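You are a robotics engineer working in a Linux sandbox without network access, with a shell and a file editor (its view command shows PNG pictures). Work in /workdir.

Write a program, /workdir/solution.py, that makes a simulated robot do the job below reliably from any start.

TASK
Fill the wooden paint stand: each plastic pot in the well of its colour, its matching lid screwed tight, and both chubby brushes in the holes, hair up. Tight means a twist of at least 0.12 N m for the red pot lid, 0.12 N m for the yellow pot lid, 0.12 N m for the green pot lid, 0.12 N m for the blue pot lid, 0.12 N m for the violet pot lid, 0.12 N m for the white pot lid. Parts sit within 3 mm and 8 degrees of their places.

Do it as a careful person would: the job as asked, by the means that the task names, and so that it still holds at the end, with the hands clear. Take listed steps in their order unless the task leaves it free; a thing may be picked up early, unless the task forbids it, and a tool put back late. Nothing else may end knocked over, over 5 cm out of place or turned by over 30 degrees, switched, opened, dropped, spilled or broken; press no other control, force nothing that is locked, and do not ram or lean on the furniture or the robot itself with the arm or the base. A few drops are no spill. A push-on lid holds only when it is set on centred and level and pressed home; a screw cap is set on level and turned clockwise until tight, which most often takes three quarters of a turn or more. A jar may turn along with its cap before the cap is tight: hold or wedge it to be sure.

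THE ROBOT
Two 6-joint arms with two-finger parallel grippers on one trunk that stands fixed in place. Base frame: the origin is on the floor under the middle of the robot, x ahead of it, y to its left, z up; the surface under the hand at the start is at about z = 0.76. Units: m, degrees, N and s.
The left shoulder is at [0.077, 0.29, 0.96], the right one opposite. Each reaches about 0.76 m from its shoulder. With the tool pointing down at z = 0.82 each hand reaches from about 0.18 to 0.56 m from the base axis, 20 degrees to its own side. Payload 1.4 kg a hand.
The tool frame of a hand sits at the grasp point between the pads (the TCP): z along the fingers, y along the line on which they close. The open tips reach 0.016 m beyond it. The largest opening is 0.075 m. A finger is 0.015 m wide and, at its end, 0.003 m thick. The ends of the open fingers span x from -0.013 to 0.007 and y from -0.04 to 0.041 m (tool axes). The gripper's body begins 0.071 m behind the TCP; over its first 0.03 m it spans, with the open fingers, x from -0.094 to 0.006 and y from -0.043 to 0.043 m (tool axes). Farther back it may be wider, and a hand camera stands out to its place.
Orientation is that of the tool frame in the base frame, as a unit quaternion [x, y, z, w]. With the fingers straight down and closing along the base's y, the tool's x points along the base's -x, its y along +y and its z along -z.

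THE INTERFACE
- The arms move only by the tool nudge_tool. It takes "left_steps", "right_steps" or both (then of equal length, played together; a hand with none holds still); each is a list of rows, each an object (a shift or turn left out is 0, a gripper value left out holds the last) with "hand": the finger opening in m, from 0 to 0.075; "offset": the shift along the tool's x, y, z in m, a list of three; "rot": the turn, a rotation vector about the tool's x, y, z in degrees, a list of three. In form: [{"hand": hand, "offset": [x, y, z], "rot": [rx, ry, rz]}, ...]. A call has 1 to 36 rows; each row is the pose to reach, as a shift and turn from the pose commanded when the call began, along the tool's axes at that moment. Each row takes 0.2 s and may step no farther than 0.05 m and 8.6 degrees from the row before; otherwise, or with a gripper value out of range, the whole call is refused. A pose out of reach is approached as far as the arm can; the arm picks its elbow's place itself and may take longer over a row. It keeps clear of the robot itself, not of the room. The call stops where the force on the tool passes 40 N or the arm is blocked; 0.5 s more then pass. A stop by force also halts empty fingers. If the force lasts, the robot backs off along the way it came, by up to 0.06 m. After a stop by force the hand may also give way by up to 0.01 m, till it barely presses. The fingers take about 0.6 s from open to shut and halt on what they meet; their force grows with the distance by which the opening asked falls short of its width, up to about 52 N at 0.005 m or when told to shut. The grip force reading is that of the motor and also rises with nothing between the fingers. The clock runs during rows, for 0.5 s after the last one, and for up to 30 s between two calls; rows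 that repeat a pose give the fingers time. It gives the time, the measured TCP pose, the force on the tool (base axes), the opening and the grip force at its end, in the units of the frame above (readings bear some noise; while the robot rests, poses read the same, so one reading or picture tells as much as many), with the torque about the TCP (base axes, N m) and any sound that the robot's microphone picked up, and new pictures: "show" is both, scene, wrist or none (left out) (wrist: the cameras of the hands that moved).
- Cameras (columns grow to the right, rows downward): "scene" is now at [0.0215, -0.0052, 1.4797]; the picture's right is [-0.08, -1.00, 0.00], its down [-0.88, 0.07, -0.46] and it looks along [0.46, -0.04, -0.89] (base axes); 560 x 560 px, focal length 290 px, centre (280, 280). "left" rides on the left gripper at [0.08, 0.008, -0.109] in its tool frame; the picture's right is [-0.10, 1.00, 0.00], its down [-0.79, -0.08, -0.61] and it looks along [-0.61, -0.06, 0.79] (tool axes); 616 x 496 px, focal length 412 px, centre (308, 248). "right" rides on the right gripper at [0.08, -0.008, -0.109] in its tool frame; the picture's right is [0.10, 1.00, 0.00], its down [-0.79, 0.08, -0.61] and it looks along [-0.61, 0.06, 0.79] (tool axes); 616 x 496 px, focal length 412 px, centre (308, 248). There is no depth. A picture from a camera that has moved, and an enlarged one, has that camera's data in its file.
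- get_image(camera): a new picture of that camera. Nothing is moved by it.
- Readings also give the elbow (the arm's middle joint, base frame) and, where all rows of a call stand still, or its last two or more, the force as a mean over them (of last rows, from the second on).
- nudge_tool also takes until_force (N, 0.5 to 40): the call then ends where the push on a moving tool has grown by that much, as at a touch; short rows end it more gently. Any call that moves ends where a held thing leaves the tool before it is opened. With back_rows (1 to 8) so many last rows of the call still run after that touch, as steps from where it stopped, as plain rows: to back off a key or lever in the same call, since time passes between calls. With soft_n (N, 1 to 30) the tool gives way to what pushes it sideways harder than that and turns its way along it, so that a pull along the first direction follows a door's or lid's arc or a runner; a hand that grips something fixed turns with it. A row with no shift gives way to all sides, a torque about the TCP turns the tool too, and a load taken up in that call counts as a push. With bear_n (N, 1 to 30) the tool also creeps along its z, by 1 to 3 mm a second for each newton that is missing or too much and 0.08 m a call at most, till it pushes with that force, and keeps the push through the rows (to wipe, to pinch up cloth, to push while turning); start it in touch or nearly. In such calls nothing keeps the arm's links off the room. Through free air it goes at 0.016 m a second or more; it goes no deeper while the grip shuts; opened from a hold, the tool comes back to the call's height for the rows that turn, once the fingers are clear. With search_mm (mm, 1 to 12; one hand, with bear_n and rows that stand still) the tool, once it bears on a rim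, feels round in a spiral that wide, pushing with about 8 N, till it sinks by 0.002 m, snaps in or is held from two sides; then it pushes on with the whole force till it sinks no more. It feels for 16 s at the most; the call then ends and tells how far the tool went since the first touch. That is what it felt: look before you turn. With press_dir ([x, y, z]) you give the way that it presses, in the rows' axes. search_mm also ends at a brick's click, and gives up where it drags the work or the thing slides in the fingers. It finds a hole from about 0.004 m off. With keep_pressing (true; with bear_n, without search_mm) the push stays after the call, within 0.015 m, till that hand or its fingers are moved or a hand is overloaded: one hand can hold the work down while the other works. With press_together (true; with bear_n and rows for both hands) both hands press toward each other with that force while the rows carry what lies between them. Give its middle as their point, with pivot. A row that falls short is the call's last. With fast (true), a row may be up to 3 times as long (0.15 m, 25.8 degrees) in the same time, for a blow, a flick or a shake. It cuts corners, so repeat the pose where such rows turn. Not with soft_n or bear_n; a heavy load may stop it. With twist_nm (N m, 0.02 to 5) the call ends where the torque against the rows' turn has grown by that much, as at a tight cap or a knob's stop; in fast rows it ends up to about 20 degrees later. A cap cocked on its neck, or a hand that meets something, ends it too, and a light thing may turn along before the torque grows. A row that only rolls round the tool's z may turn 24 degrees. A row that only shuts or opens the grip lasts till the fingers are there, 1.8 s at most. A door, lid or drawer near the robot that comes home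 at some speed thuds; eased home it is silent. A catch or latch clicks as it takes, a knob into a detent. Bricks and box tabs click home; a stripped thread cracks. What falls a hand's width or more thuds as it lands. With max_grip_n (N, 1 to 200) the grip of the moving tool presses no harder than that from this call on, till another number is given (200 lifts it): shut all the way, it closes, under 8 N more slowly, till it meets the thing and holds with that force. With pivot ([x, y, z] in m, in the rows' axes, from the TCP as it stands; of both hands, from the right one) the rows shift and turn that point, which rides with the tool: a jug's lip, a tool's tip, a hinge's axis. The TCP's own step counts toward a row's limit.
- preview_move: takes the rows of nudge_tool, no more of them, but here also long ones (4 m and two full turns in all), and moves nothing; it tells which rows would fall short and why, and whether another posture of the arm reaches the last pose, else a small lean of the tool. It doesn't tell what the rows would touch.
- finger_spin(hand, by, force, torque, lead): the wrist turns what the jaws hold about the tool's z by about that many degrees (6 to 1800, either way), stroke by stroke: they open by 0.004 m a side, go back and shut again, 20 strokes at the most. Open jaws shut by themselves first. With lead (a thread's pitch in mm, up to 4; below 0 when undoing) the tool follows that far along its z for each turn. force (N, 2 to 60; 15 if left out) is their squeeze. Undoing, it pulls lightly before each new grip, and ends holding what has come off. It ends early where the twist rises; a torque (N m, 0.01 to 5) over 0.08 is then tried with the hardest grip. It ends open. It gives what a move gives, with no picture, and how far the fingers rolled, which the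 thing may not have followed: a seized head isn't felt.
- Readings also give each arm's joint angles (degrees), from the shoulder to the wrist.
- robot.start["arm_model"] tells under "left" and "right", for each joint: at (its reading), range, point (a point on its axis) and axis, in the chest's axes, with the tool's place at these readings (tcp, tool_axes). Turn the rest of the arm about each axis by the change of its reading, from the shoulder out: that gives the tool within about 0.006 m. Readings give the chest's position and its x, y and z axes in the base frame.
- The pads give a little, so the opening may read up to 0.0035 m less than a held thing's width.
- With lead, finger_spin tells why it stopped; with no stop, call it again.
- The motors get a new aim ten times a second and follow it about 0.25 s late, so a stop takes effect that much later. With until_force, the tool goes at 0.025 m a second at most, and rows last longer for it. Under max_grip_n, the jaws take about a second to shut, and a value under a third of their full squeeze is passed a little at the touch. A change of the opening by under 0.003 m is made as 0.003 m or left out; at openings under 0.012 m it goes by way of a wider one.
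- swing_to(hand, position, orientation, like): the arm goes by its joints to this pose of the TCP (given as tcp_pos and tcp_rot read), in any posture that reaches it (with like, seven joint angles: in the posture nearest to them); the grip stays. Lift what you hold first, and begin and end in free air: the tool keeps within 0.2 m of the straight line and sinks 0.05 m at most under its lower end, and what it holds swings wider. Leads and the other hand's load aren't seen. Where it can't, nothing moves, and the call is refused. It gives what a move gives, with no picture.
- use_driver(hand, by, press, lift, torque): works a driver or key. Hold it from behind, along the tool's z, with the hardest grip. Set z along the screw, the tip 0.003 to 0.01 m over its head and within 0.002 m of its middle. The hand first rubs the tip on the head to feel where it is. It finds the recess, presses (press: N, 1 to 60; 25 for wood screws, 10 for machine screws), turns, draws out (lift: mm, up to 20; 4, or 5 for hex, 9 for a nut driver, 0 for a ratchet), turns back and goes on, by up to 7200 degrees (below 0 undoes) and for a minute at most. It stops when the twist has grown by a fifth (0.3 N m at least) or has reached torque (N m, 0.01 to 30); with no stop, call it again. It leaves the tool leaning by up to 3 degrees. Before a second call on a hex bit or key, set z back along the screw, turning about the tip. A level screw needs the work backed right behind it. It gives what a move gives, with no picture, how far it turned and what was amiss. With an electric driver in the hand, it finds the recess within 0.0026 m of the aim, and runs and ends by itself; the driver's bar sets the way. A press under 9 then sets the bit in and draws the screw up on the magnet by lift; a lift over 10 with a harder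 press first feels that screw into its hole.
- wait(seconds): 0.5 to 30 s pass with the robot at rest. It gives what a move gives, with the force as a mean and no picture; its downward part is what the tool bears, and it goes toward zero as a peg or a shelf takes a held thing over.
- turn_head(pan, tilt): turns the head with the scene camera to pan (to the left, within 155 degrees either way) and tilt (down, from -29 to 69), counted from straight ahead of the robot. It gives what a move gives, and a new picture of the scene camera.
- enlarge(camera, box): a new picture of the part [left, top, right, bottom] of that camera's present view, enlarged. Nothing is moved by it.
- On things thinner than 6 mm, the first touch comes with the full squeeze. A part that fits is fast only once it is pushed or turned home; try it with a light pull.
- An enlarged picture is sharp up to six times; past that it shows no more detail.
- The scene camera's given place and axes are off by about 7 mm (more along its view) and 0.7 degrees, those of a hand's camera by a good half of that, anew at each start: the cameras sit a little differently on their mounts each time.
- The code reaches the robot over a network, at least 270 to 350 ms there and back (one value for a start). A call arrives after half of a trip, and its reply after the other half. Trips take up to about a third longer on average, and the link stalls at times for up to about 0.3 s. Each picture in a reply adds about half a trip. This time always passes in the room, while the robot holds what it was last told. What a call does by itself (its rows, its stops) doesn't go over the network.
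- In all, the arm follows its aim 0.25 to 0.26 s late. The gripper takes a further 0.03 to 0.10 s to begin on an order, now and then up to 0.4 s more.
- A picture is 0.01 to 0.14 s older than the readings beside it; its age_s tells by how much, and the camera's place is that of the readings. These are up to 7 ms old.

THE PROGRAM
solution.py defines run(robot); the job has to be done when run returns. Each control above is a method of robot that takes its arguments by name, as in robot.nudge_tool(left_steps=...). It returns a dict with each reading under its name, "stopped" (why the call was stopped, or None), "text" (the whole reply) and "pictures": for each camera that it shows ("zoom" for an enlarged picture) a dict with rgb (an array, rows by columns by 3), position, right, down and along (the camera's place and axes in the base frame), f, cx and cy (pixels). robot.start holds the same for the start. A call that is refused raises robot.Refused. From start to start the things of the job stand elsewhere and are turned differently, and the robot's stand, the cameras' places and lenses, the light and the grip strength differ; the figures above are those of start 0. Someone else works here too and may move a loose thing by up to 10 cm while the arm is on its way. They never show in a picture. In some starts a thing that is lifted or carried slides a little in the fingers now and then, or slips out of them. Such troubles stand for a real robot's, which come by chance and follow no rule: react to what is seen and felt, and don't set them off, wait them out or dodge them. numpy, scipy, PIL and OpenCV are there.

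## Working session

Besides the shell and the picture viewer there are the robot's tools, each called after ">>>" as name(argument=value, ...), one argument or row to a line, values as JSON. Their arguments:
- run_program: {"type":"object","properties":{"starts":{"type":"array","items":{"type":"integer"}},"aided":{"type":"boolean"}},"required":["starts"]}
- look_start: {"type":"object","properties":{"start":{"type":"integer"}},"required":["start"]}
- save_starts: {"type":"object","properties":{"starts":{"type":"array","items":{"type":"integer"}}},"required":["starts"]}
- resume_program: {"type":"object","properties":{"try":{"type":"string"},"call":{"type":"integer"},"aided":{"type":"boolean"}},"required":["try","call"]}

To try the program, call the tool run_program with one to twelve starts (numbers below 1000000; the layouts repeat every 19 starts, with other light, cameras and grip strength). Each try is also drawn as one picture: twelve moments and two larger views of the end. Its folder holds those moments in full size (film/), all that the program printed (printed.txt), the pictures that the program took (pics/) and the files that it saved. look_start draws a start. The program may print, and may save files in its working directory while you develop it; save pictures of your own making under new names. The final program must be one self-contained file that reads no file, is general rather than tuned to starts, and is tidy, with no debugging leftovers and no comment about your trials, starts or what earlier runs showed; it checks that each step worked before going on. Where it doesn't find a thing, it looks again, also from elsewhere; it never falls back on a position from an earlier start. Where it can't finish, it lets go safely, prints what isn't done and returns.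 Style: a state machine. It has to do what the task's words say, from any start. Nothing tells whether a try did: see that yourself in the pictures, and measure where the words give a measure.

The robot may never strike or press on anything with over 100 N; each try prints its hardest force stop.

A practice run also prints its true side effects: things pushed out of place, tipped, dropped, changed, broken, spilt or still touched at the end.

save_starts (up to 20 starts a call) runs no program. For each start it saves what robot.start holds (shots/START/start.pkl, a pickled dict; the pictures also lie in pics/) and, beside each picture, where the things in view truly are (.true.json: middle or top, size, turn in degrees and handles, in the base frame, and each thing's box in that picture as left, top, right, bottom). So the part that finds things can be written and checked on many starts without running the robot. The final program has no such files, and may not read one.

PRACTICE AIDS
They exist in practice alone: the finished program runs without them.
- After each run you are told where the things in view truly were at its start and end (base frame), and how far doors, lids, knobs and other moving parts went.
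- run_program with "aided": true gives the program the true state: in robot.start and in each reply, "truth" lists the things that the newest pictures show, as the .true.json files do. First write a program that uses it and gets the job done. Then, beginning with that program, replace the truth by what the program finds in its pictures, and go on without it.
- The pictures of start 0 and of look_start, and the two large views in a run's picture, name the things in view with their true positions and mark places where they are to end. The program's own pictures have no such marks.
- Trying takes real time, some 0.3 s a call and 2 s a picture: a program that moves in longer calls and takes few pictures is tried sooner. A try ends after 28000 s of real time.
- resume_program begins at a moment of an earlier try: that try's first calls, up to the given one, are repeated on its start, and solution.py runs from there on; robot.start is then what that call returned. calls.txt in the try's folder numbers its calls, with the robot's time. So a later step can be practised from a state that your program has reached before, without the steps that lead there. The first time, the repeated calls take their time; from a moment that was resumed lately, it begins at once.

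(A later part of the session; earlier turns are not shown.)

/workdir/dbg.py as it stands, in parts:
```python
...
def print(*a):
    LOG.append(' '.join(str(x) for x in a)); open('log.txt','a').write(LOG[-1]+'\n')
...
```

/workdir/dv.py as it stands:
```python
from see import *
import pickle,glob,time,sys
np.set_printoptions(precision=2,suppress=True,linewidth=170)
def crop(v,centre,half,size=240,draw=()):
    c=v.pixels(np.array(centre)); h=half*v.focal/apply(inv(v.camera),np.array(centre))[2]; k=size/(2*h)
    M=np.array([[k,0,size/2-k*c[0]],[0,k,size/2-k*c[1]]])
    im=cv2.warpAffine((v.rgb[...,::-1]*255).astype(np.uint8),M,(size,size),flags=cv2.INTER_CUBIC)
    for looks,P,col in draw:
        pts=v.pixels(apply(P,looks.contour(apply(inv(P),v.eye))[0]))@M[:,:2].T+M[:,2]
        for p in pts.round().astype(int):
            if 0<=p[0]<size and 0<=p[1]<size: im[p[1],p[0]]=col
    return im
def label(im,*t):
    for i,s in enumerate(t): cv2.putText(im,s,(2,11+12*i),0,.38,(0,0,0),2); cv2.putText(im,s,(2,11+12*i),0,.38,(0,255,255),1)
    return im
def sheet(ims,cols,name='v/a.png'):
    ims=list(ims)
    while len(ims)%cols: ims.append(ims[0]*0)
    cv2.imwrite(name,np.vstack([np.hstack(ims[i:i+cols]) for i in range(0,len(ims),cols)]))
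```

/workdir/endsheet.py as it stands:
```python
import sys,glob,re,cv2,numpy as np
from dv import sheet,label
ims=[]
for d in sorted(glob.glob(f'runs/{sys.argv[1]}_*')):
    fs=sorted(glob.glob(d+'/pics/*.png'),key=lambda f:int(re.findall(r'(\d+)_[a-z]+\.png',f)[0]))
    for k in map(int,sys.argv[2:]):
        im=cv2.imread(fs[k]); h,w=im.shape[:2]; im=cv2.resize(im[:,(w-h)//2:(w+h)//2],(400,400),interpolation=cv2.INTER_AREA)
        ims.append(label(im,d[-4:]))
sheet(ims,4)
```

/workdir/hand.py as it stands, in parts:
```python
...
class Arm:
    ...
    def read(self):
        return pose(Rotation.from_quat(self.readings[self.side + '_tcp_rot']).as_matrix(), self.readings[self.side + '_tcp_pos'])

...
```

>>> run_program(
  starts=[2023,2024,2025,2026,2027,2028,2029,2030,2031,2032,2033,2034],
)

```text
start 2023: the program ran to its end; ended at 3137 s after 1564 calls; force stops 0; side effects: pot green on the floor; lid green on the floor; picture: runs/066_start2023/film.png
truly, at the start (base frame, m): red paint pot middle [0.487, 0.305, 0.787], turned 167.0 degrees; yellow paint pot middle [0.337, 0.406, 0.783], turned 170.0 degrees; green paint pot middle [0.361, 0.191, 0.787], turned 32.0 degrees; blue paint pot middle [0.46, 0.228, 0.787], turned 84.0 degrees; violet paint pot middle [0.355, 0.291, 0.787], turned 167.0 degrees; white paint pot middle [0.481, 0.393, 0.787], turned -98.0 degrees; chubby paintbrush middle [0.435, 0.147, 0.784], turned -85.0 degrees; chubby paintbrush middle [0.459, -0.266, 0.784], turned -97.0 degrees; red pot lid middle [0.339, -0.429, 0.771], turned 95.0 degrees; yellow pot lid middle [0.483, -0.391, 0.774], turned 11.0 degrees; green pot lid middle [0.537, -0.425, 0.772], turned 83.0 degrees; blue pot lid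 middle [0.429, -0.337, 0.774], turned -11.0 degrees; violet pot lid middle [0.351, -0.339, 0.771], turned 96.0 degrees; white pot lid middle [0.53, -0.494, 0.771], turned -39.0 degrees; paint pot board middle [0.425, 0.26, 0.771], turned -85.0 degrees; paint stand middle [0.465, -0.05, 0.774], turned -90.0 degrees
truly, at the end (base frame, m): red paint pot middle [0.511, 0.037, 0.794], turned 122.0 degrees; yellow paint pot middle [0.439, 0.036, 0.794], turned -70.0 degrees; blue paint pot middle [0.439, -0.029, 0.794], turned -90.0 degrees; violet paint pot middle [0.51, -0.092, 0.794], turned 167.0 degrees; white paint pot middle [0.439, -0.093, 0.794], turned 114.0 degrees; chubby paintbrush middle [0.505, -0.15, 0.845], turned -73.0 degrees; chubby paintbrush middle [0.436, -0.15, 0.845], turned -41.0 degrees; red pot lid middle [0.511, 0.037, 0.809], turned -43.0 degrees; yellow pot lid middle [0.439, 0.036, 0.809], turned 82.0 degrees; blue pot lid middle [0.439, -0.029, 0.809], turned 85.0 degrees; violet pot lid middle [0.51, -0.092, 0.809], turned 2.0 degrees; white pot lid middle [0.439, -0.093, 0.809], turned 154.0 degrees; lid board middle [0.445, -0.377, 0.771], turned -97.0 degrees
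truly, parts that move: spare paint drawer slides from 0 (shut) to 320 (open) mm: 0 at the start, 0 to 0 on the way, 0 at the end; pen drawer slides from 0 (shut) to 320 (open) mm: 0 at the start, 0 to 0 on the way, 0 at the end
trouble: the red pot is not seen where it should be
trouble: the right arm stopped in row 13 (right hand): the held thing left the tool; the commanded pose is now the measured one
trouble: not found: green lid
trouble: not found: green lid
trouble: not found: green pot, green lid
trouble: not found: green lid
not done: green

start 2024: the program ran to its end; ended at 2939 s after 1582 calls; force stops 0; side effects: none; picture: runs/066_start2024/film.png
truly, at the start (base frame, m): red paint pot middle [0.553, 0.326, 0.778], turned -86.0 degrees; yellow paint pot middle [0.348, 0.341, 0.787], turned -112.0 degrees; green paint pot middle [0.393, 0.421, 0.787], turned 129.0 degrees; blue paint pot middle [0.465, 0.332, 0.787], turned -55.0 degrees; violet paint pot middle [0.492, 0.266, 0.787], turned -6.0 degrees; white paint pot middle [0.455, 0.447, 0.783], turned -110.0 degrees; chubby paintbrush middle [0.428, 0.18, 0.784], turned -91.0 degrees; chubby paintbrush middle [0.43, -0.183, 0.784], turned -82.0 degrees; red pot lid middle [0.349, -0.239, 0.774], turned 65.0 degrees; yellow pot lid middle [0.528, -0.393, 0.774], turned 40.0 degrees; green pot lid middle [0.49, -0.315, 0.774], turned -82.0 degrees; blue pot lid middle [0.374, -0.327, 0.774], turned -91.0 degrees; white pot lid middle [0.364, -0.395, 0.773], turned 48.0 degrees; paint stand middle [0.465, 0.0, 0.774], turned -90.0 degrees; lid board middle [0.445, -0.293, 0.771], turned -82.0 degrees; paint pot board middle [0.431, 0.293, 0.771], turned -92.0 degrees
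truly, at the end (base frame, m): red paint pot middle [0.51, 0.088, 0.794], turned 94.0 degrees; yellow paint pot middle [0.439, 0.086, 0.794], turned -46.0 degrees; green paint pot middle [0.511, 0.022, 0.794], turned -131.0 degrees; violet paint pot middle [0.51, -0.042, 0.794], turned 30.0 degrees; chubby paintbrush middle [0.435, -0.1, 0.845], turned -118.0 degrees; chubby paintbrush middle [0.506, -0.1, 0.845], turned 62.0 degrees; red pot lid middle [0.51, 0.088, 0.809], turned -118.0 degrees; yellow pot lid middle [0.439, 0.086, 0.809], turned 13.0 degrees; green pot lid middle [0.511, 0.022, 0.809], turned -43.0 degrees; blue pot lid middle [0.439, 0.021, 0.809], turned -146.0 degrees; violet pot lid middle [0.51, -0.042, 0.809], turned 124.0 degrees; white pot lid middle [0.439, -0.042, 0.809], turned 148.0 degrees; paint pot board middle [0.431, 0.293, 0.771], turned -92.0 degrees
truly, parts that move: spare paint drawer slides from 0 (shut) to 320 (open) mm: 0 at the start, 0 to 0 on the way, 0 at the end; pen drawer slides from 0 (shut) to 320 (open) mm: 0 at the start, 0 to 0 on the way, 0 at the end
trouble: the red pot has turned in the right hand

start 2025: the program ran to its end; ended at 2869 s after 1474 calls; force stops 0; side effects: none; picture: runs/066_start2025/film.png
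truly, at the start (base frame, m): red paint pot middle [0.43, 0.5, 0.787], turned 111.0 degrees; yellow paint pot middle [0.333, 0.472, 0.787], turned 168.0 degrees; green paint pot middle [0.251, 0.334, 0.787], turned -138.0 degrees; blue paint pot middle [0.354, 0.328, 0.787], turned -69.0 degrees; violet paint pot middle [0.27, 0.484, 0.787], turned -163.0 degrees; white paint pot middle [0.277, 0.398, 0.787], turned -73.0 degrees; chubby paintbrush middle [0.333, 0.259, 0.784], turned -95.0 degrees; chubby paintbrush middle [0.316, -0.163, 0.784], turned -85.0 degrees; red pot lid middle [0.297, -0.29, 0.774], turned -108.0 degrees; yellow pot lid middle [0.413, -0.396, 0.774], turned -67.0 degrees; green pot lid middle [0.326, -0.365, 0.774], turned -3.0 degrees; blue pot lid middle [0.349, -0.217, 0.774], turned 108.0 degrees; violet pot lid middle [0.414, -0.214, 0.773], turned -17.0 degrees; white pot lid middle [0.241, -0.386, 0.773], turned -3.0 degrees; paint stand middle [0.365, 0.05, 0.774], turned -90.0 degrees; paint pot board middle [0.343, 0.372, 0.771], turned -95.0 degrees
truly, at the end (base frame, m): red paint pot middle [0.41, 0.136, 0.794], turned 177.0 degrees; chubby paintbrush middle [0.405, -0.049, 0.845], turned -10.0 degrees; chubby paintbrush middle [0.335, -0.049, 0.845], turned 21.0 degrees; red pot lid middle [0.41, 0.136, 0.809], turned -93.0 degrees; yellow pot lid middle [0.339, 0.138, 0.809], turned 107.0 degrees; green pot lid middle [0.41, 0.072, 0.809], turned -10.0 degrees; blue pot lid middle [0.339, 0.072, 0.809], turned -17.0 degrees; violet pot lid middle [0.41, 0.007, 0.809], turned -24.0 degrees; white pot lid middle [0.339, 0.007, 0.809], turned -166.0 degrees; paint pot board middle [0.343, 0.372, 0.771], turned -95.0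 degrees; lid board middle [0.326, -0.274, 0.771], turned -85.0 degrees; sponge middle [0.53, -0.51, 0.776]
trouble: the chubby brush does not stand upright in its hole

start 2026: the program ran to its end; ended at 3122 s after 1700 calls; force stops 0; side effects: none; picture: runs/066_start2026/film.png
truly, at the start (base frame, m): red paint pot middle [0.361, 0.485, 0.787], turned -75.0 degrees; yellow paint pot middle [0.346, 0.311, 0.787], turned -25.0 degrees; green paint pot middle [0.411, 0.292, 0.787], turned 95.0 degrees; violet paint pot middle [0.33, 0.406, 0.783], turned -19.0 degrees; white paint pot middle [0.51, 0.424, 0.787], turned 50.0 degrees; chubby paintbrush middle [0.435, 0.237, 0.784], turned -90.0 degrees; chubby paintbrush middle [0.428, -0.137, 0.784], turned -91.0 degrees; red pot lid middle [0.527, -0.186, 0.771], turned -14.0 degrees; yellow pot lid middle [0.333, -0.234, 0.773], turned 61.0 degrees; green pot lid middle [0.453, -0.32, 0.774], turned -135.0 degrees; blue pot lid middle [0.37, -0.392, 0.772], turned -170.0 degrees; violet pot lid middle [0.426, -0.202, 0.774], turned 149.0 degrees; white pot lid middle [0.357, -0.328, 0.774], turned 85.0 degrees; paint pot board middle [0.435, 0.35, 0.771], turned -90.0 degrees; lid board middle [0.426, -0.248, 0.771], turned -91.0 degrees; paint stand middle [0.465, 0.05, 0.774], turned -90.0 degrees
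truly, at the end (base frame, m): red paint pot middle [0.51, 0.136, 0.794], turned -89.0 degrees; yellow paint pot middle [0.44, 0.137, 0.794], turned 55.0 degrees; green paint pot middle [0.51, 0.072, 0.794], turned 90.0 degrees; blue paint pot middle [0.439, 0.073, 0.794], turned 54.0 degrees; violet paint pot middle [0.511, 0.007, 0.794], turned -126.0 degrees; chubby paintbrush middle [0.505, -0.05, 0.845], turned -105.0 degrees; chubby paintbrush middle [0.435, -0.05, 0.845], turned -31.0 degrees; red pot lid middle [0.51, 0.136, 0.809], turned -87.0 degrees; yellow pot lid middle [0.44, 0.137, 0.809], turned -14.0 degrees; green pot lid middle [0.51, 0.072, 0.809], turned 129.0 degrees; blue pot lid middle [0.439, 0.073, 0.809], turned -122.0 degrees; violet pot lid middle [0.511, 0.007, 0.809], turned -60.0 degrees; white pot lid middle [0.439, 0.007, 0.809], turned 154.0 degrees; paint pot board middle [0.435, 0.35, 0.771], turned -90.0 degrees
truly, parts that move: spare paint drawer slides from 0 (shut) to 320 (open) mm: 0 at the start, 0 to 0 on the way, 0 at the end; pen drawer slides from 0 (shut) to 320 (open) mm: 0 at the start, 0 to 0 on the way, 0 at the end

start 2027: the program ran to its end; ended at 2974 s after 1621 calls; force stops 0; side effects: none; picture: runs/066_start2027/film.png
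truly, at the start (base frame, m): red paint pot middle [0.496, 0.281, 0.787], turned 68.0 degrees; yellow paint pot middle [0.379, 0.307, 0.787], turned -141.0 degrees; green paint pot middle [0.455, 0.149, 0.787], turned 150.0 degrees; blue paint pot middle [0.517, 0.15, 0.787], turned 52.0 degrees; violet paint pot middle [0.376, 0.233, 0.787], turned -103.0 degrees; white paint pot middle [0.373, 0.177, 0.787], turned 104.0 degrees; chubby paintbrush middle [0.443, 0.096, 0.784], turned -90.0 degrees; chubby paintbrush middle [0.425, -0.282, 0.784], turned -87.0 degrees; red pot lid middle [0.363, -0.346, 0.774], turned 172.0 degrees; yellow pot lid middle [0.452, -0.512, 0.774], turned 118.0 degrees; green pot lid middle [0.336, -0.486, 0.771], turned 145.0 degrees; blue pot lid middle [0.472, -0.426, 0.774], turned -7.0 degrees; white pot lid middle [0.413, -0.443, 0.774], turned 82.0 degrees; paint pot board middle [0.443, 0.209, 0.771], turned -90.0 degrees; paint stand middle [0.465, -0.1, 0.774], turned -90.0 degrees; lid board middle [0.432, -0.393, 0.771], turned -87.0 degrees
truly, at the end (base frame, m): green paint pot middle [0.51, -0.077, 0.794], turned 105.0 degrees; chubby paintbrush middle [0.505, -0.2, 0.845], turned -71.0 degrees; chubby paintbrush middle [0.435, -0.2, 0.845], turned -27.0 degrees; red pot lid middle [0.51, -0.012, 0.809], turned -177.0 degrees; yellow pot lid middle [0.44, -0.013, 0.809], turned 89.0 degrees; green pot lid middle [0.51, -0.077, 0.809], turned 33.0 degrees; blue pot lid middle [0.44, -0.078, 0.809], turned -154.0 degrees; violet pot lid middle [0.51, -0.142, 0.809], turned 111.0 degrees; white pot lid middle [0.439, -0.143, 0.809], turned 13.0 degrees; lid board middle [0.432, -0.392, 0.771], turned -87.0 degrees
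truly, parts that move: spare paint drawer slides from 0 (shut) to 320 (open) mm: 0 at the start, 0 to 0 on the way, 0 at the end; pen drawer slides from 0 (shut) to 320 (open) mm: 0 at the start, 0 to 0 on the way, 0 at the end
trouble: the violet lid is not seen where it should be

start 2028: the program ran to its end; ended at 2653 s after 1431 calls; force stops 0; side effects: none; picture: runs/066_start2028/film.png
truly, at the start (base frame, m): red paint pot middle [0.392, 0.192, 0.787], turned -98.0 degrees; yellow paint pot middle [0.339, 0.375, 0.787], turned -11.0 degrees; green paint pot middle [0.336, 0.212, 0.787], turned -107.0 degrees; violet paint pot middle [0.311, 0.297, 0.787], turned -25.0 degrees; white paint pot middle [0.473, 0.354, 0.787], turned -159.0 degrees; chubby paintbrush middle [0.366, 0.139, 0.784], turned -100.0 degrees; chubby paintbrush middle [0.379, -0.238, 0.784], turned -86.0 degrees; red pot lid middle [0.341, -0.305, 0.774], turned -86.0 degrees; yellow pot lid middle [0.409, -0.439, 0.774], turned -173.0 degrees; green pot lid middle [0.461, -0.299, 0.774], turned 102.0 degrees; blue pot lid middle [0.346, -0.379, 0.774], turned -86.0 degrees; violet pot lid middle [0.479, -0.483, 0.771], turned 134.0 degrees; white pot lid middle [0.326, -0.484, 0.774], turned 37.0 degrees; lid board middle [0.386, -0.349, 0.771], turned -86.0 degrees; paint stand middle [0.415, -0.05, 0.774], turned -90.0 degrees; wide flat paintbrush middle [0.563, -0.169, 0.794], turned 64.0 degrees
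truly, at the end (base frame, m): red paint pot middle [0.461, 0.038, 0.794], turned 32.0 degrees; green paint pot middle [0.461, -0.028, 0.794], turned 26.0 degrees; blue paint pot middle [0.39, -0.028, 0.794], turned 136.0 degrees; white paint pot middle [0.389, -0.094, 0.794], turned 98.0 degrees; chubby paintbrush middle [0.455, -0.15, 0.845], turned -112.0 degrees; chubby paintbrush middle [0.385, -0.149, 0.845], turned 0.0 degrees; red pot lid middle [0.461, 0.038, 0.809], turned -85.0 degrees; yellow pot lid middle [0.389, 0.037, 0.809], turned 28.0 degrees; green pot lid middle [0.461, -0.028, 0.809], turned 105.0 degrees; blue pot lid middle [0.39, -0.028, 0.809], turned 123.0 degrees; violet pot lid middle [0.46, -0.092, 0.809], turned -114.0 degrees; white pot lid middle [0.389, -0.094, 0.809], turned -105.0 degrees; lid board middle [0.387, -0.347, 0.771], turned -86.0 degrees
truly, parts that move: spare paint drawer slides from 0 (shut) to 320 (open) mm: 0 at the start, 0 to 0 on the way, 0 at the end

start 2029: the program ran to its end; ended at 2745 s after 1359 calls; force stops 0; side effects: none; picture: runs/066_start2029/film.png
truly, at the start (base frame, m): red paint pot middle [0.506, 0.349, 0.778], turned -94.0 degrees; yellow paint pot middle [0.309, 0.389, 0.787], turned -21.0 degrees; green paint pot middle [0.3, 0.192, 0.787], turned 53.0 degrees; blue paint pot middle [0.318, 0.266, 0.787], turned -29.0 degrees; violet paint pot middle [0.393, 0.286, 0.787], turned 160.0 degrees; white paint pot middle [0.41, 0.402, 0.784], turned -133.0 degrees; chubby paintbrush middle [0.385, 0.137, 0.784], turned -90.0 degrees; chubby paintbrush middle [0.39, -0.229, 0.784], turned -87.0 degrees; red pot lid middle [0.358, -0.314, 0.774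], turned 9.0 degrees; yellow pot lid middle [0.472, -0.444, 0.774], turned 174.0 degrees; green pot lid middle [0.471, -0.379, 0.774], turned 106.0 degrees; blue pot lid middle [0.315, -0.384, 0.774], turned 156.0 degrees; violet pot lid middle [0.297, -0.284, 0.772], turned 109.0 degrees; white pot lid middle [0.363, -0.466, 0.774], turned 86.0 degrees; paint stand middle [0.415, -0.05, 0.774], turned -90.0 degrees; paint pot board middle [0.385, 0.25, 0.771], turned -90.0 degrees
truly, at the end (base frame, m): red paint pot middle [0.461, 0.036, 0.794], turned -169.0 degrees; chubby paintbrush middle [0.385, -0.15, 0.845], turned -122.0 degrees; chubby paintbrush middle [0.455, -0.151, 0.845], turned -27.0 degrees; red pot lid middle [0.461, 0.036, 0.809], turned -176.0 degrees; yellow pot lid middle [0.389, 0.038, 0.809], turned -154.0 degrees; green pot lid middle [0.459, -0.028, 0.809], turned 138.0 degrees; blue pot lid middle [0.389, -0.029, 0.809], turned -13.0 degrees; violet pot lid middle [0.46, -0.092, 0.809], turned -84.0 degrees; white pot lid middle [0.388, -0.093, 0.809], turned 90.0 degrees; lid board middle [0.396, -0.34, 0.771], turned -87.0 degrees
truly, parts that move: pen drawer slides from 0 (shut) to 320 (open) mm: 0 at the start, 0 to 0 on the way, 0 at the end; spare paint drawer slides from 0 (shut) to 320 (open) mm: 0 at the start, 0 to 0 on the way, 0 at the end
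trouble: the violet pot is not seen where it should be

start 2030: the program ran to its end; ended at 3081 s after 1558 calls; force stops 0; side effects: none; picture: runs/066_start2030/film.png
truly, at the start (base frame, m): red paint pot middle [0.359, 0.461, 0.783], turned -101.0 degrees; yellow paint pot middle [0.409, 0.54, 0.783], turned -72.0 degrees; green paint pot middle [0.502, 0.398, 0.787], turned -147.0 degrees; blue paint pot middle [0.533, 0.338, 0.787], turned -166.0 degrees; violet paint pot middle [0.342, 0.384, 0.778], turned -96.0 degrees; white paint pot middle [0.474, 0.524, 0.787], turned -175.0 degrees; chubby paintbrush middle [0.462, 0.273, 0.784], turned -90.0 degrees; chubby paintbrush middle [0.44, -0.128, 0.784], turned -90.0 degrees; red pot lid middle [0.387, -0.184, 0.774], turned -128.0 degrees; yellow pot lid middle [0.532, -0.33, 0.773], turned 49.0 degrees; green pot lid middle [0.386, -0.248, 0.774], turned -95.0 degrees; blue pot lid middle [0.339, -0.343, 0.771], turned -56.0 degrees; violet pot lid middle [0.493, -0.259, 0.774], turned -141.0 degrees; white pot lid middle [0.359, -0.086, 0.771], turned 92.0 degrees; paint pot board middle [0.463, 0.386, 0.771], turned -90.0 degrees; paint stand middle [0.465, 0.1, 0.774], turned -90.0 degrees
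truly, at the end (base frame, m): red paint pot middle [0.51, 0.187, 0.794], turned -168.0 degrees; green paint pot middle [0.51, 0.121, 0.794], turned 153.0 degrees; blue paint pot middle [0.44, 0.122, 0.794], turned -163.0 degrees; violet paint pot middle [0.511, 0.057, 0.794], turned 95.0 degrees; white paint pot middle [0.44, 0.057, 0.794], turned -164.0 degrees; chubby paintbrush middle [0.506, 0.0, 0.845], turned -88.0 degrees; chubby paintbrush middle [0.435, 0.0, 0.845], turned -21.0 degrees; red pot lid middle [0.51, 0.187, 0.809], turned 97.0 degrees; yellow pot lid middle [0.439, 0.187, 0.809], turned 11.0 degrees; green pot lid middle [0.51, 0.121, 0.809], turned 115.0 degrees; blue pot lid middle [0.44, 0.122, 0.809], turned -134.0 degrees; violet pot lid middle [0.511, 0.057, 0.809], turned 137.0 degrees; white pot lid middle [0.44, 0.057, 0.809], turned 5.0 degrees; paint pot board middle [0.463, 0.386, 0.771], turned -90.0 degrees
truly, parts that move: pen drawer slides from 0 (shut) to 320 (open) mm: 0 at the start, 0 to 0 on the way, 0 at the end; spare paint drawer slides from 0 (shut) to 320 (open) mm: 0 at the start, 0 to 0 on the way, 0 at the end
trouble: the violet pot is not seen where it should be
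trouble: the violet jar is not seen in its well

start 2031: the program ran to its end; ended at 3083 s after 1851 calls; force stops 0; side effects: none; picture: runs/066_start2031/film.png
truly, at the start (base frame, m): red paint pot middle [0.45, 0.269, 0.787], turned -104.0 degrees; yellow paint pot middle [0.35, 0.405, 0.787], turned -43.0 degrees; green paint pot middle [0.356, 0.266, 0.787], turned -86.0 degrees; blue paint pot middle [0.433, 0.447, 0.787], turned -113.0 degrees; violet paint pot middle [0.281, 0.315, 0.783], turned -23.0 degrees; white paint pot middle [0.35, 0.341, 0.787], turned 49.0 degrees; chubby paintbrush middle [0.41, 0.209, 0.784], turned -79.0 degrees; chubby paintbrush middle [0.384, -0.192, 0.784], turned -90.0 degrees; red pot lid middle [0.342, -0.257, 0.774], turned -90.0 degrees; yellow pot lid middle [0.297, -0.437, 0.771], turned -157.0 degrees; green pot lid middle [0.481, -0.27, 0.772], turned 60.0 degrees; blue pot lid middle [0.342, -0.331, 0.774], turned -90.0 degrees; violet pot lid middle [0.404, -0.243, 0.774], turned -137.0 degrees; white pot lid middle [0.41, -0.328, 0.774], turned 31.0 degrees; paint stand middle [0.415, 0.0, 0.774], turned -90.0 degrees; paint pot board middle [0.388, 0.32, 0.771], turned -79.0 degrees
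truly, at the end (base frame, m): red paint pot middle [0.46, 0.087, 0.794], turned -68.0 degrees; chubby paintbrush middle [0.385, -0.1, 0.845], turned -149.0 degrees; chubby paintbrush middle [0.456, -0.1, 0.845], turned -7.0 degrees; red pot lid middle [0.46, 0.087, 0.809], turned -145.0 degrees; yellow pot lid middle [0.39, 0.086, 0.809], turned -8.0 degrees; green pot lid middle [0.459, 0.022, 0.809], turned 152.0 degrees; blue pot lid middle [0.39, 0.021, 0.809], turned -160.0 degrees; violet pot lid middle [0.46, -0.042, 0.809], turned -120.0 degrees; white pot lid middle [0.389, -0.044, 0.809], turned -83.0 degrees; paint pot board middle [0.388, 0.32, 0.771], turned -79.0 degrees; lid board middle [0.383, -0.304, 0.771], turned -90.0 degrees
truly, parts that move: pen drawer slides from 0 (shut) to 320 (open) mm: 0 at the start, 0 to 0 on the way, 0 at the end
trouble: the violet jar has turned in the right hand

start 2032: the program ran to its end; ended at 2968 s after 1523 calls; force stops 0; side effects: none; picture: runs/066_start2032/film.png
truly, at the start (base frame, m): red paint pot middle [0.587, 0.187, 0.779], turned 91.0 degrees; yellow paint pot middle [0.421, 0.398, 0.784], turned -72.0 degrees; green paint pot middle [0.436, 0.225, 0.787], turned -67.0 degrees; blue paint pot middle [0.557, 0.27, 0.787], turned -127.0 degrees; violet paint pot middle [0.426, 0.316, 0.787], turned 91.0 degrees; white paint pot middle [0.531, 0.396, 0.783], turned -68.0 degrees; chubby paintbrush middle [0.462, 0.131, 0.784], turned -92.0 degrees; chubby paintbrush middle [0.46, -0.225, 0.784], turned -92.0 degrees; red pot lid middle [0.479, -0.359, 0.774], turned -145.0 degrees; yellow pot lid middle [0.472, -0.435, 0.774], turned -37.0 degrees; green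 pot lid middle [0.554, -0.435, 0.771], turned -117.0 degrees; blue pot lid middle [0.553, -0.343, 0.772], turned -14.0 degrees; violet pot lid middle [0.386, -0.419, 0.774], turned 160.0 degrees; white pot lid middle [0.392, -0.481, 0.772], turned 169.0 degrees; lid board middle [0.457, -0.335, 0.771], turned -92.0 degrees; paint stand middle [0.515, -0.05, 0.774], turned -90.0 degrees
truly, at the end (base frame, m): red paint pot middle [0.56, 0.037, 0.794], turned 148.0 degrees; yellow paint pot middle [0.49, 0.036, 0.794], turned 168.0 degrees; green paint pot middle [0.56, -0.029, 0.794], turned 13.0 degrees; blue paint pot middle [0.489, -0.027, 0.794], turned -21.0 degrees; violet paint pot middle [0.559, -0.093, 0.794], turned 120.0 degrees; white paint pot middle [0.489, -0.093, 0.794], turned -93.0 degrees; chubby paintbrush middle [0.485, -0.151, 0.845], turned -76.0 degrees; chubby paintbrush middle [0.556, -0.15, 0.845], turned 42.0 degrees; red pot lid middle [0.56, 0.037, 0.809], turned 152.0 degrees; yellow pot lid middle [0.49, 0.036, 0.809], turned 135.0 degrees; green pot lid middle [0.56, -0.029, 0.809], turned -110.0 degrees; blue pot lid middle [0.489, -0.027, 0.809], turned 40.0 degrees; violet pot lid middle [0.559, -0.093, 0.809], turned 78.0 degrees; white pot lid middle [0.489, -0.093, 0.809], turned 104.0 degrees
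truly, parts that move: spare paint drawer slides from 0 (shut) to 320 (open) mm: 0 at the start, 0 to 0 on the way, 0 at the end; pen drawer slides from 0 (shut) to 320 (open) mm: 0 at the start, 0 to 0 on the way, 0 at the end
trouble: the right arm stopped in row 6 (right hand): the held thing left the tool; the commanded pose is now the measured one

start 2033: the program ran to its end; ended at 3190 s after 1896 calls; force stops 0; side effects: none; picture: runs/066_start2033/film.png
truly, at the start (base frame, m): red paint pot middle [0.444, 0.357, 0.787], turned 78.0 degrees; yellow paint pot middle [0.299, 0.411, 0.778], turned -172.0 degrees; green paint pot middle [0.281, 0.196, 0.783], turned -61.0 degrees; blue paint pot middle [0.451, 0.202, 0.787], turned 30.0 degrees; violet paint pot middle [0.378, 0.202, 0.787], turned 129.0 degrees; white paint pot middle [0.381, 0.393, 0.783], turned 105.0 degrees; chubby paintbrush middle [0.386, 0.127, 0.784], turned -90.0 degrees; chubby paintbrush middle [0.383, -0.238, 0.784], turned -89.0 degrees; red pot lid middle [0.472, -0.318, 0.774], turned -3.0 degrees; yellow pot lid middle [0.413, -0.477, 0.774], turned -79.0 degrees; green pot lid middle [0.392, -0.396, 0.774], turned -107.0 degrees; blue pot lid middle [0.414, -0.3, 0.774], turned -133.0 degrees; violet pot lid middle [0.482, -0.417, 0.772], turned 2.0 degrees; white pot lid middle [0.295, -0.483, 0.771], turned 77.0 degrees; paint stand middle [0.415, -0.05, 0.774], turned -90.0 degrees; paint pot board middle [0.385, 0.24, 0.771], turned -90.0 degrees
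truly, at the end (base frame, m): chubby paintbrush middle [0.455, -0.15, 0.845], turned -116.0 degrees; chubby paintbrush middle [0.385, -0.15, 0.845], turned -9.0 degrees; red pot lid middle [0.461, 0.037, 0.809], turned -116.0 degrees; yellow pot lid middle [0.388, 0.037, 0.809], turned 176.0 degrees; green pot lid middle [0.46, -0.027, 0.809], turned -130.0 degrees; blue pot lid middle [0.39, -0.028, 0.809], turned 95.0 degrees; violet pot lid middle [0.46, -0.093, 0.809], turned -25.0 degrees; white pot lid middle [0.389, -0.092, 0.809], turned 47.0 degrees; lid board middle [0.384, -0.349, 0.771], turned -89.0 degrees
truly, parts that move: spare paint drawer slides from 0 (shut) to 320 (open) mm: 0 at the start, 0 to 0 on the way, 0 at the end

start 2034: the program ran to its end; ended at 2693 s after 1338 calls; force stops 0; side effects: none; picture: runs/066_start2034/film.png
truly, at the start (base frame, m): red paint pot middle [0.36, 0.275, 0.787], turned 21.0 degrees; yellow paint pot middle [0.338, 0.183, 0.783], turned -33.0 degrees; green paint pot middle [0.533, 0.249, 0.787], turned 147.0 degrees; blue paint pot middle [0.505, 0.116, 0.787], turned 62.0 degrees; violet paint pot middle [0.462, 0.182, 0.787], turned 8.0 degrees; white paint pot middle [0.445, 0.273, 0.787], turned -117.0 degrees; chubby paintbrush middle [0.441, 0.07, 0.784], turned -91.0 degrees; chubby paintbrush middle [0.435, -0.289, 0.784], turned -90.0 degrees; red pot lid middle [0.413, -0.392, 0.774], turned -15.0 degrees; yellow pot lid middle [0.347, -0.545, 0.771], turned 37.0 degrees; green pot lid middle [0.333, -0.46, 0.771], turned 138.0 degrees; blue pot lid middle [0.499, -0.35, 0.774], turned 95.0 degrees; violet pot lid middle [0.338, -0.395, 0.772], turned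 -104.0 degrees; white pot lid middle [0.398, -0.485, 0.774], turned -69.0 degrees; paint stand middle [0.465, -0.1, 0.774], turned -90.0 degrees; lid board middle [0.435, -0.4, 0.771], turned -90.0 degrees
truly, at the end (base frame, m): red paint pot middle [0.511, -0.013, 0.794], turned 80.0 degrees; chubby paintbrush middle [0.505, -0.2, 0.845], turned -75.0 degrees; chubby paintbrush middle [0.435, -0.201, 0.845], turned -88.0 degrees; red pot lid middle [0.511, -0.013, 0.809], turned -46.0 degrees; yellow pot lid middle [0.439, -0.014, 0.809], turned 172.0 degrees; green pot lid middle [0.51, -0.079, 0.809], turned 103.0 degrees; blue pot lid middle [0.439, -0.079, 0.809], turned -165.0 degrees; violet pot lid middle [0.51, -0.144, 0.809], turned -23.0 degrees; white pot lid middle [0.439, -0.143, 0.809], turned -160.0 degrees; lid board middle [0.435, -0.401, 0.771], turned -90.0 degrees
truly, parts that move: spare paint drawer slides from 0 (shut) to 320 (open) mm: 0 at the start, 0 to 0 on the way, 0 at the end; pen drawer slides from 0 (shut) to 320 (open) mm: 0 at the start, 0 to 0 on the way, 0 at the end
trouble: the red lid is not seen where it should be
```

```bash
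cd /workdir && diff solution.py old/v17/solution.py && echo same; python3 endsheet.py 066 -3; ls runs/066_start2023 | head; cat runs/066_start2023/printed.txt; grep -n -i "left the tool\|thud\|stopped" runs/066_start2023/calls.txt | head
```

```text
same
calls.txt
film
film.png
pics
printed.txt
solution.py
trouble: the red pot is not seen where it should be
trouble: the right arm stopped in row 13 (right hand): the held thing left the tool; the commanded pose is now the measured one
trouble: not found: green lid
trouble: not found: green lid
trouble: not found: green pot, green lid
trouble: not found: green lid
not done: green
```

View /workdir/v/a.png

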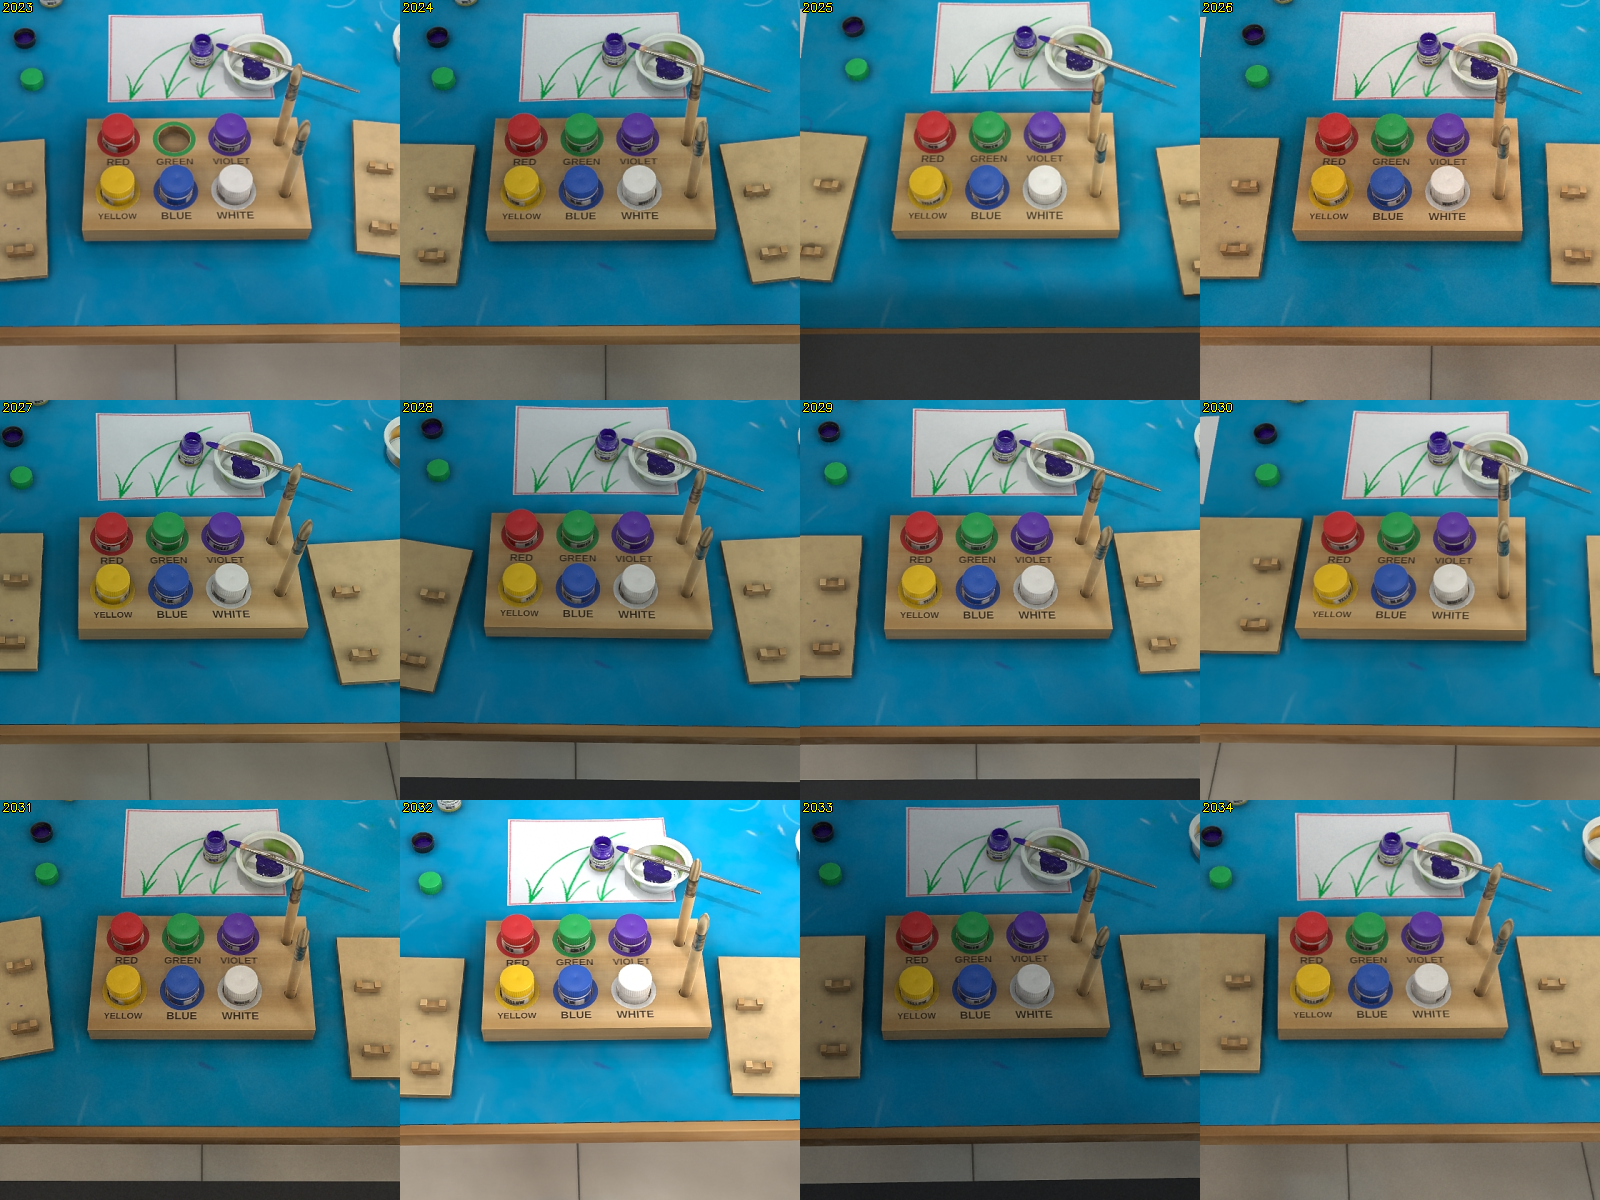

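View /workdir/runs/066_start2023/film.png

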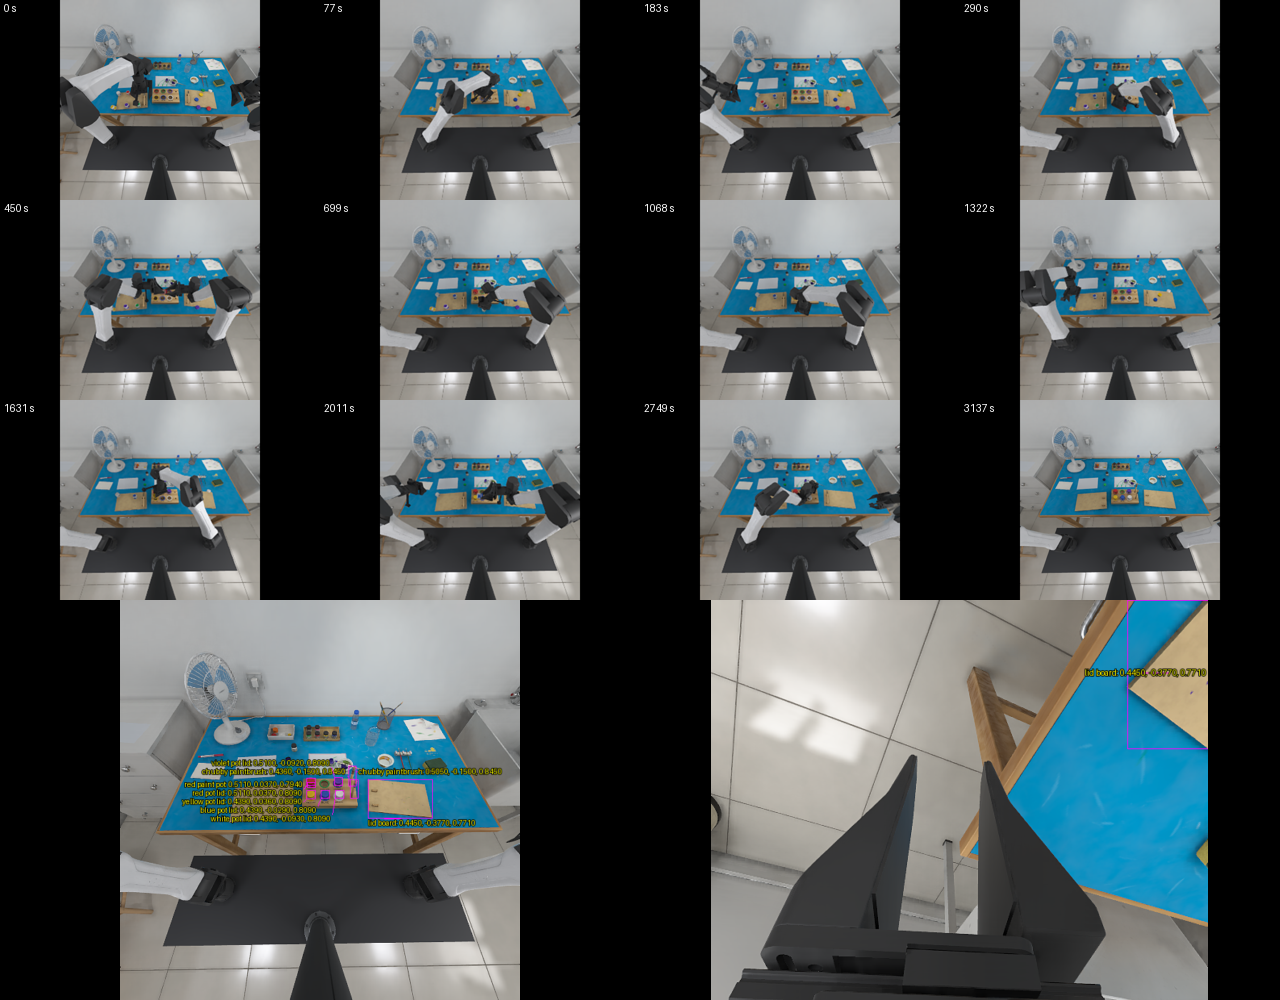

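```bash
cd /workdir && head -5 runs/066_start2023/calls.txt | cut -c1-300; python3 - <<'EOF'
import re
for r in ('2023','2032'):
    L=open(f'runs/066_start{r}/calls.txt').read().split('\n')
    idx=[i for i,l in enumerate(L) if 'left the' in l or 'stop' in l]
    print(r,len(L),idx[:5])
EOF
cat picsheet.py; ls runs/066_start2023/pics | head -3; ls runs/066_start2023/pics | wc -l; grep -n "" runs/066_start2023/calls.txt | sed -n 560,660p | cut -c1-150
```

```text
1 5.8 s nudge_tool
2 7.7 s nudge_tool
3 13.3 s nudge_tool
4 14.7 s turn_head
5 15.3 s enlarge
2023 1565 []
2032 1524 []
import sys,glob,re,cv2,numpy as np
from dv import sheet,label
d='runs/'+sys.argv[1]; lo,hi=int(sys.argv[2]),int(sys.argv[3]); st=int(sys.argv[4]) if len(sys.argv)>4 else 1
num=lambda f:int(re.findall(r'(\d+)_[a-z]+\.png',f)[0])
fs=[f for f in sorted(glob.glob(d+'/pics/*.png'),key=num) if lo<=num(f)<=hi][::st][:24]
w=400 if len(fs)<=12 else 266
ims=[]
for f in fs:
    im=cv2.imread(f); k=w/im.shape[1]; im=cv2.resize(im,None,fx=k,fy=k,interpolation=cv2.INTER_AREA); o=np.zeros((int(w*.81),w,3),np.uint8); o[:im.shape[0]]=im[:o.shape[0]]
    ims.append(label(o,str(num(f))))
sheet(ims,4 if len(fs)<=12 else 6)
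000_left.json
000_left.png
000_right.json
518
560:560 1196.9 s wait
561:561 1198.0 s nudge_tool
562:562 1199.0 s nudge_tool
563:563 1200.1 s nudge_tool
564:564 1201.2 s nudge_tool
565:565 1202.2 s nudge_tool
566:566 1203.3 s nudge_tool
567:567 1204.4 s nudge_tool
568:568 1205.5 s nudge_tool
569:569 1206.5 s nudge_tool
570:570 1207.6 s nudge_tool
571:571 1208.6 s nudge_tool
572:572 1209.8 s nudge_tool
573:573 1210.8 s nudge_tool
574:574 1212.0 s nudge_tool
575:575 1213.1 s nudge_tool
576:576 1214.2 s nudge_tool
577:577 1215.2 s nudge_tool
578:578 1216.3 s nudge_tool
579:579 1217.4 s nudge_tool
580:580 1218.7 s nudge_tool
581:581 1219.8 s nudge_tool
582:582 1220.9 s nudge_tool
583:583 1222.2 s nudge_tool
584:584 1223.3 s nudge_tool
585:585 1224.5 s nudge_tool
586:586 1225.6 s nudge_tool
587:587 1226.9 s nudge_tool
588:588 1228.0 s nudge_tool
589:589 1229.2 s nudge_tool
590:590 1230.7 s nudge_tool
591:591 1233.0 s nudge_tool
592:592 1238.8 s nudge_tool
593:593 1243.5 s nudge_tool
594:594 1244.8 s wait
595:595 1245.3 s enlarge
596:596 1251.5 s nudge_tool
597:597 1254.8 s nudge_tool
598:598 1256.1 s wait
599:599 1256.6 s enlarge
600:600 1258.3 s wait
601:601 1258.7 s get_image
602:602 1260.2 s nudge_tool
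603:603 1261.5 s nudge_tool
604:604 1262.9 s nudge_tool
605:605 1264.2 s nudge_tool
606:606 1265.6 s nudge_tool
607:607 1266.8 s nudge_tool
608:608 1267.9 s nudge_tool
609:609 1269.6 s nudge_tool
610:610 1270.8 s nudge_tool
611:611 1272.1 s nudge_tool
612:612 1273.2 s nudge_tool
613:613 1274.9 s nudge_tool
614:614 1276.3 s nudge_tool
615:615 1277.7 s nudge_tool
616:616 1278.9 s nudge_tool
617:617 1280.6 s nudge_tool
618:618 1281.8 s nudge_tool
619:619 1283.1 s nudge_tool
620:620 1284.2 s nudge_tool
621:621 1286.1 s nudge_tool
622:622 1288.6 s nudge_tool
623:623 1290.2 s nudge_tool
624:624 1291.7 s nudge_tool
625:625 1294.0 s nudge_tool
626:626 1299.8 s nudge_tool
627:627 1305.4 s nudge_tool
628:628 1307.7 s nudge_tool
629:629 1308.3 s enlarge
630:630 1309.1 s enlarge
631:631 1309.9 s enlarge
632:632 1310.6 s enlarge
633:633 1316.9 s nudge_tool
634:634 1322.1 s nudge_tool
635:635 1323.5 s wait
636:636 1324.0 s enlarge
637:637 1327.8 s nudge_tool
638:638 1329.2 s wait
639:639 1329.7 s enlarge
640:640 1331.6 s nudge_tool
641:641 1332.7 s nudge_tool
642:642 1334.0 s nudge_tool
643:643 1335.3 s nudge_tool
644:644 1336.5 s nudge_tool
645:645 1337.6 s nudge_tool
646:646 1339.7 s nudge_tool
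647:647 1341.7 s nudge_tool
648:648 1343.1 s wait
649:649 1343.6 s enlarge
650:650 1349.8 s nudge_tool
651:651 1350.9 s nudge_tool
652:652 1352.3 s wait
653:653 1352.7 s enlarge
654:654 1354.3 s nudge_tool
655:655 1355.6 s nudge_tool
656:656 1356.7 s nudge_tool
657:657 1358.4 s nudge_tool
658:658 1359.8 s nudge_tool
659:659 1362.2 s nudge_tool
660:660 1369.3 s nudge_tool
```

```bash
cd /workdir && python3 - <<'EOF'
import glob,json,re
fs=sorted(glob.glob('runs/066_start2023/pics/*.json'))
print(fs[100],open(fs[100]).read()[:600])
EOF
python3 picsheet.py 066_start2023 130 230 4
```

```text
runs/066_start2023/pics/1488_zoom.json {"position": [0.4147, -0.3256, 0.9006], "right": [-0.9236, 0.37, -0.1002], "down": [-0.0604, 0.1175, 0.9912], "along": [0.3786, 0.9216, -0.0861], "f": 411.9, "cx": 308.0, "cy": 248.0, "age_s": 0.029}
```

View /workdir/v/a.png

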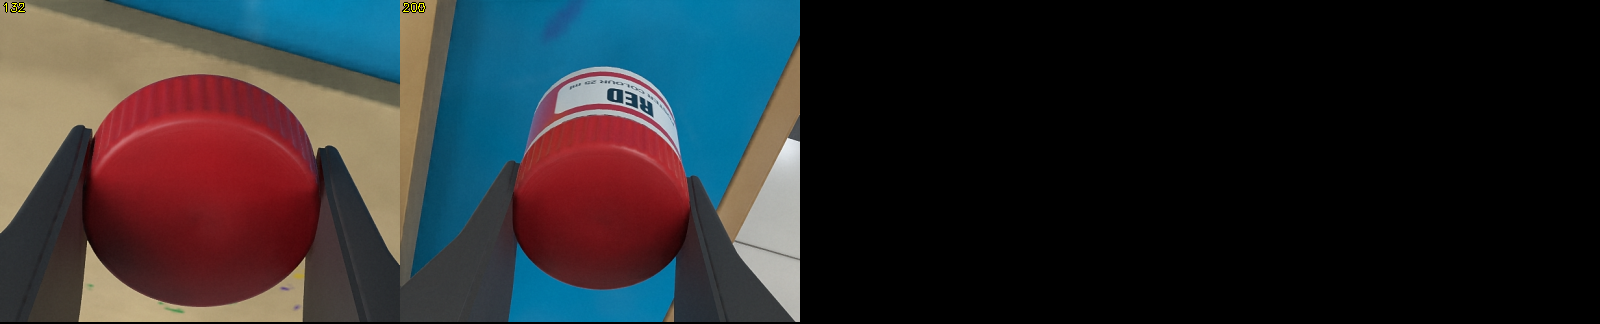

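```bash
cd /workdir && python3 picsheet.py 066_start2023 355 480 1; grep -n "" runs/066_start2023/calls.txt | sed -n 385,440p | cut -d: -f2 | tr '\n' ';'
```

```text
385 818.8 s nudge_tool;386 822.5 s nudge_tool;387 824.1 s nudge_tool;388 826.2 s nudge_tool;389 832.1 s nudge_tool;390 836.8 s nudge_tool;391 837.4 s enlarge;392 838.2 s enlarge;393 838.9 s enlarge;394 845.6 s enlarge;395 846.4 s enlarge;396 847.2 s enlarge;397 847.9 s enlarge;398 848.8 s enlarge;399 849.6 s enlarge;400 850.4 s enlarge;401 851.2 s enlarge;402 866.6 s nudge_tool;403 869.0 s nudge_tool;404 870.4 s wait;405 870.9 s get_image;406 874.3 s nudge_tool;407 875.7 s wait;408 876.2 s get_image;409 879.6 s nudge_tool;410 880.9 s wait;411 881.4 s get_image;412 886.0 s nudge_tool;413 887.4 s wait;414 887.9 s get_image;415 893.9 s nudge_tool;416 899.6 s nudge_tool;417 901.7 s nudge_tool;418 903.1 s wait;419 903.6 s get_image;420 907.9 s nudge_tool;421 909.2 s wait;422 909.7 s get_image;423 913.3 s nudge_tool;424 914.7 s wait;425 915.1 s get_image;426 919.2 s nudge_tool;427 920.7 s wait;428 921.1 s get_image;429 926.4 s nudge_tool;430 926.9 s enlarge;431 927.6 s enlarge;432 928.4 s enlarge;433 937.6 s nudge_tool;434 943.5 s nudge_tool;435 944.9 s nudge_tool;436 946.3 s wait;437 946.8 s enlarge;438 951.0 s nudge_tool;439 952.4 s wait;440 952.9 s enlarge;
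```

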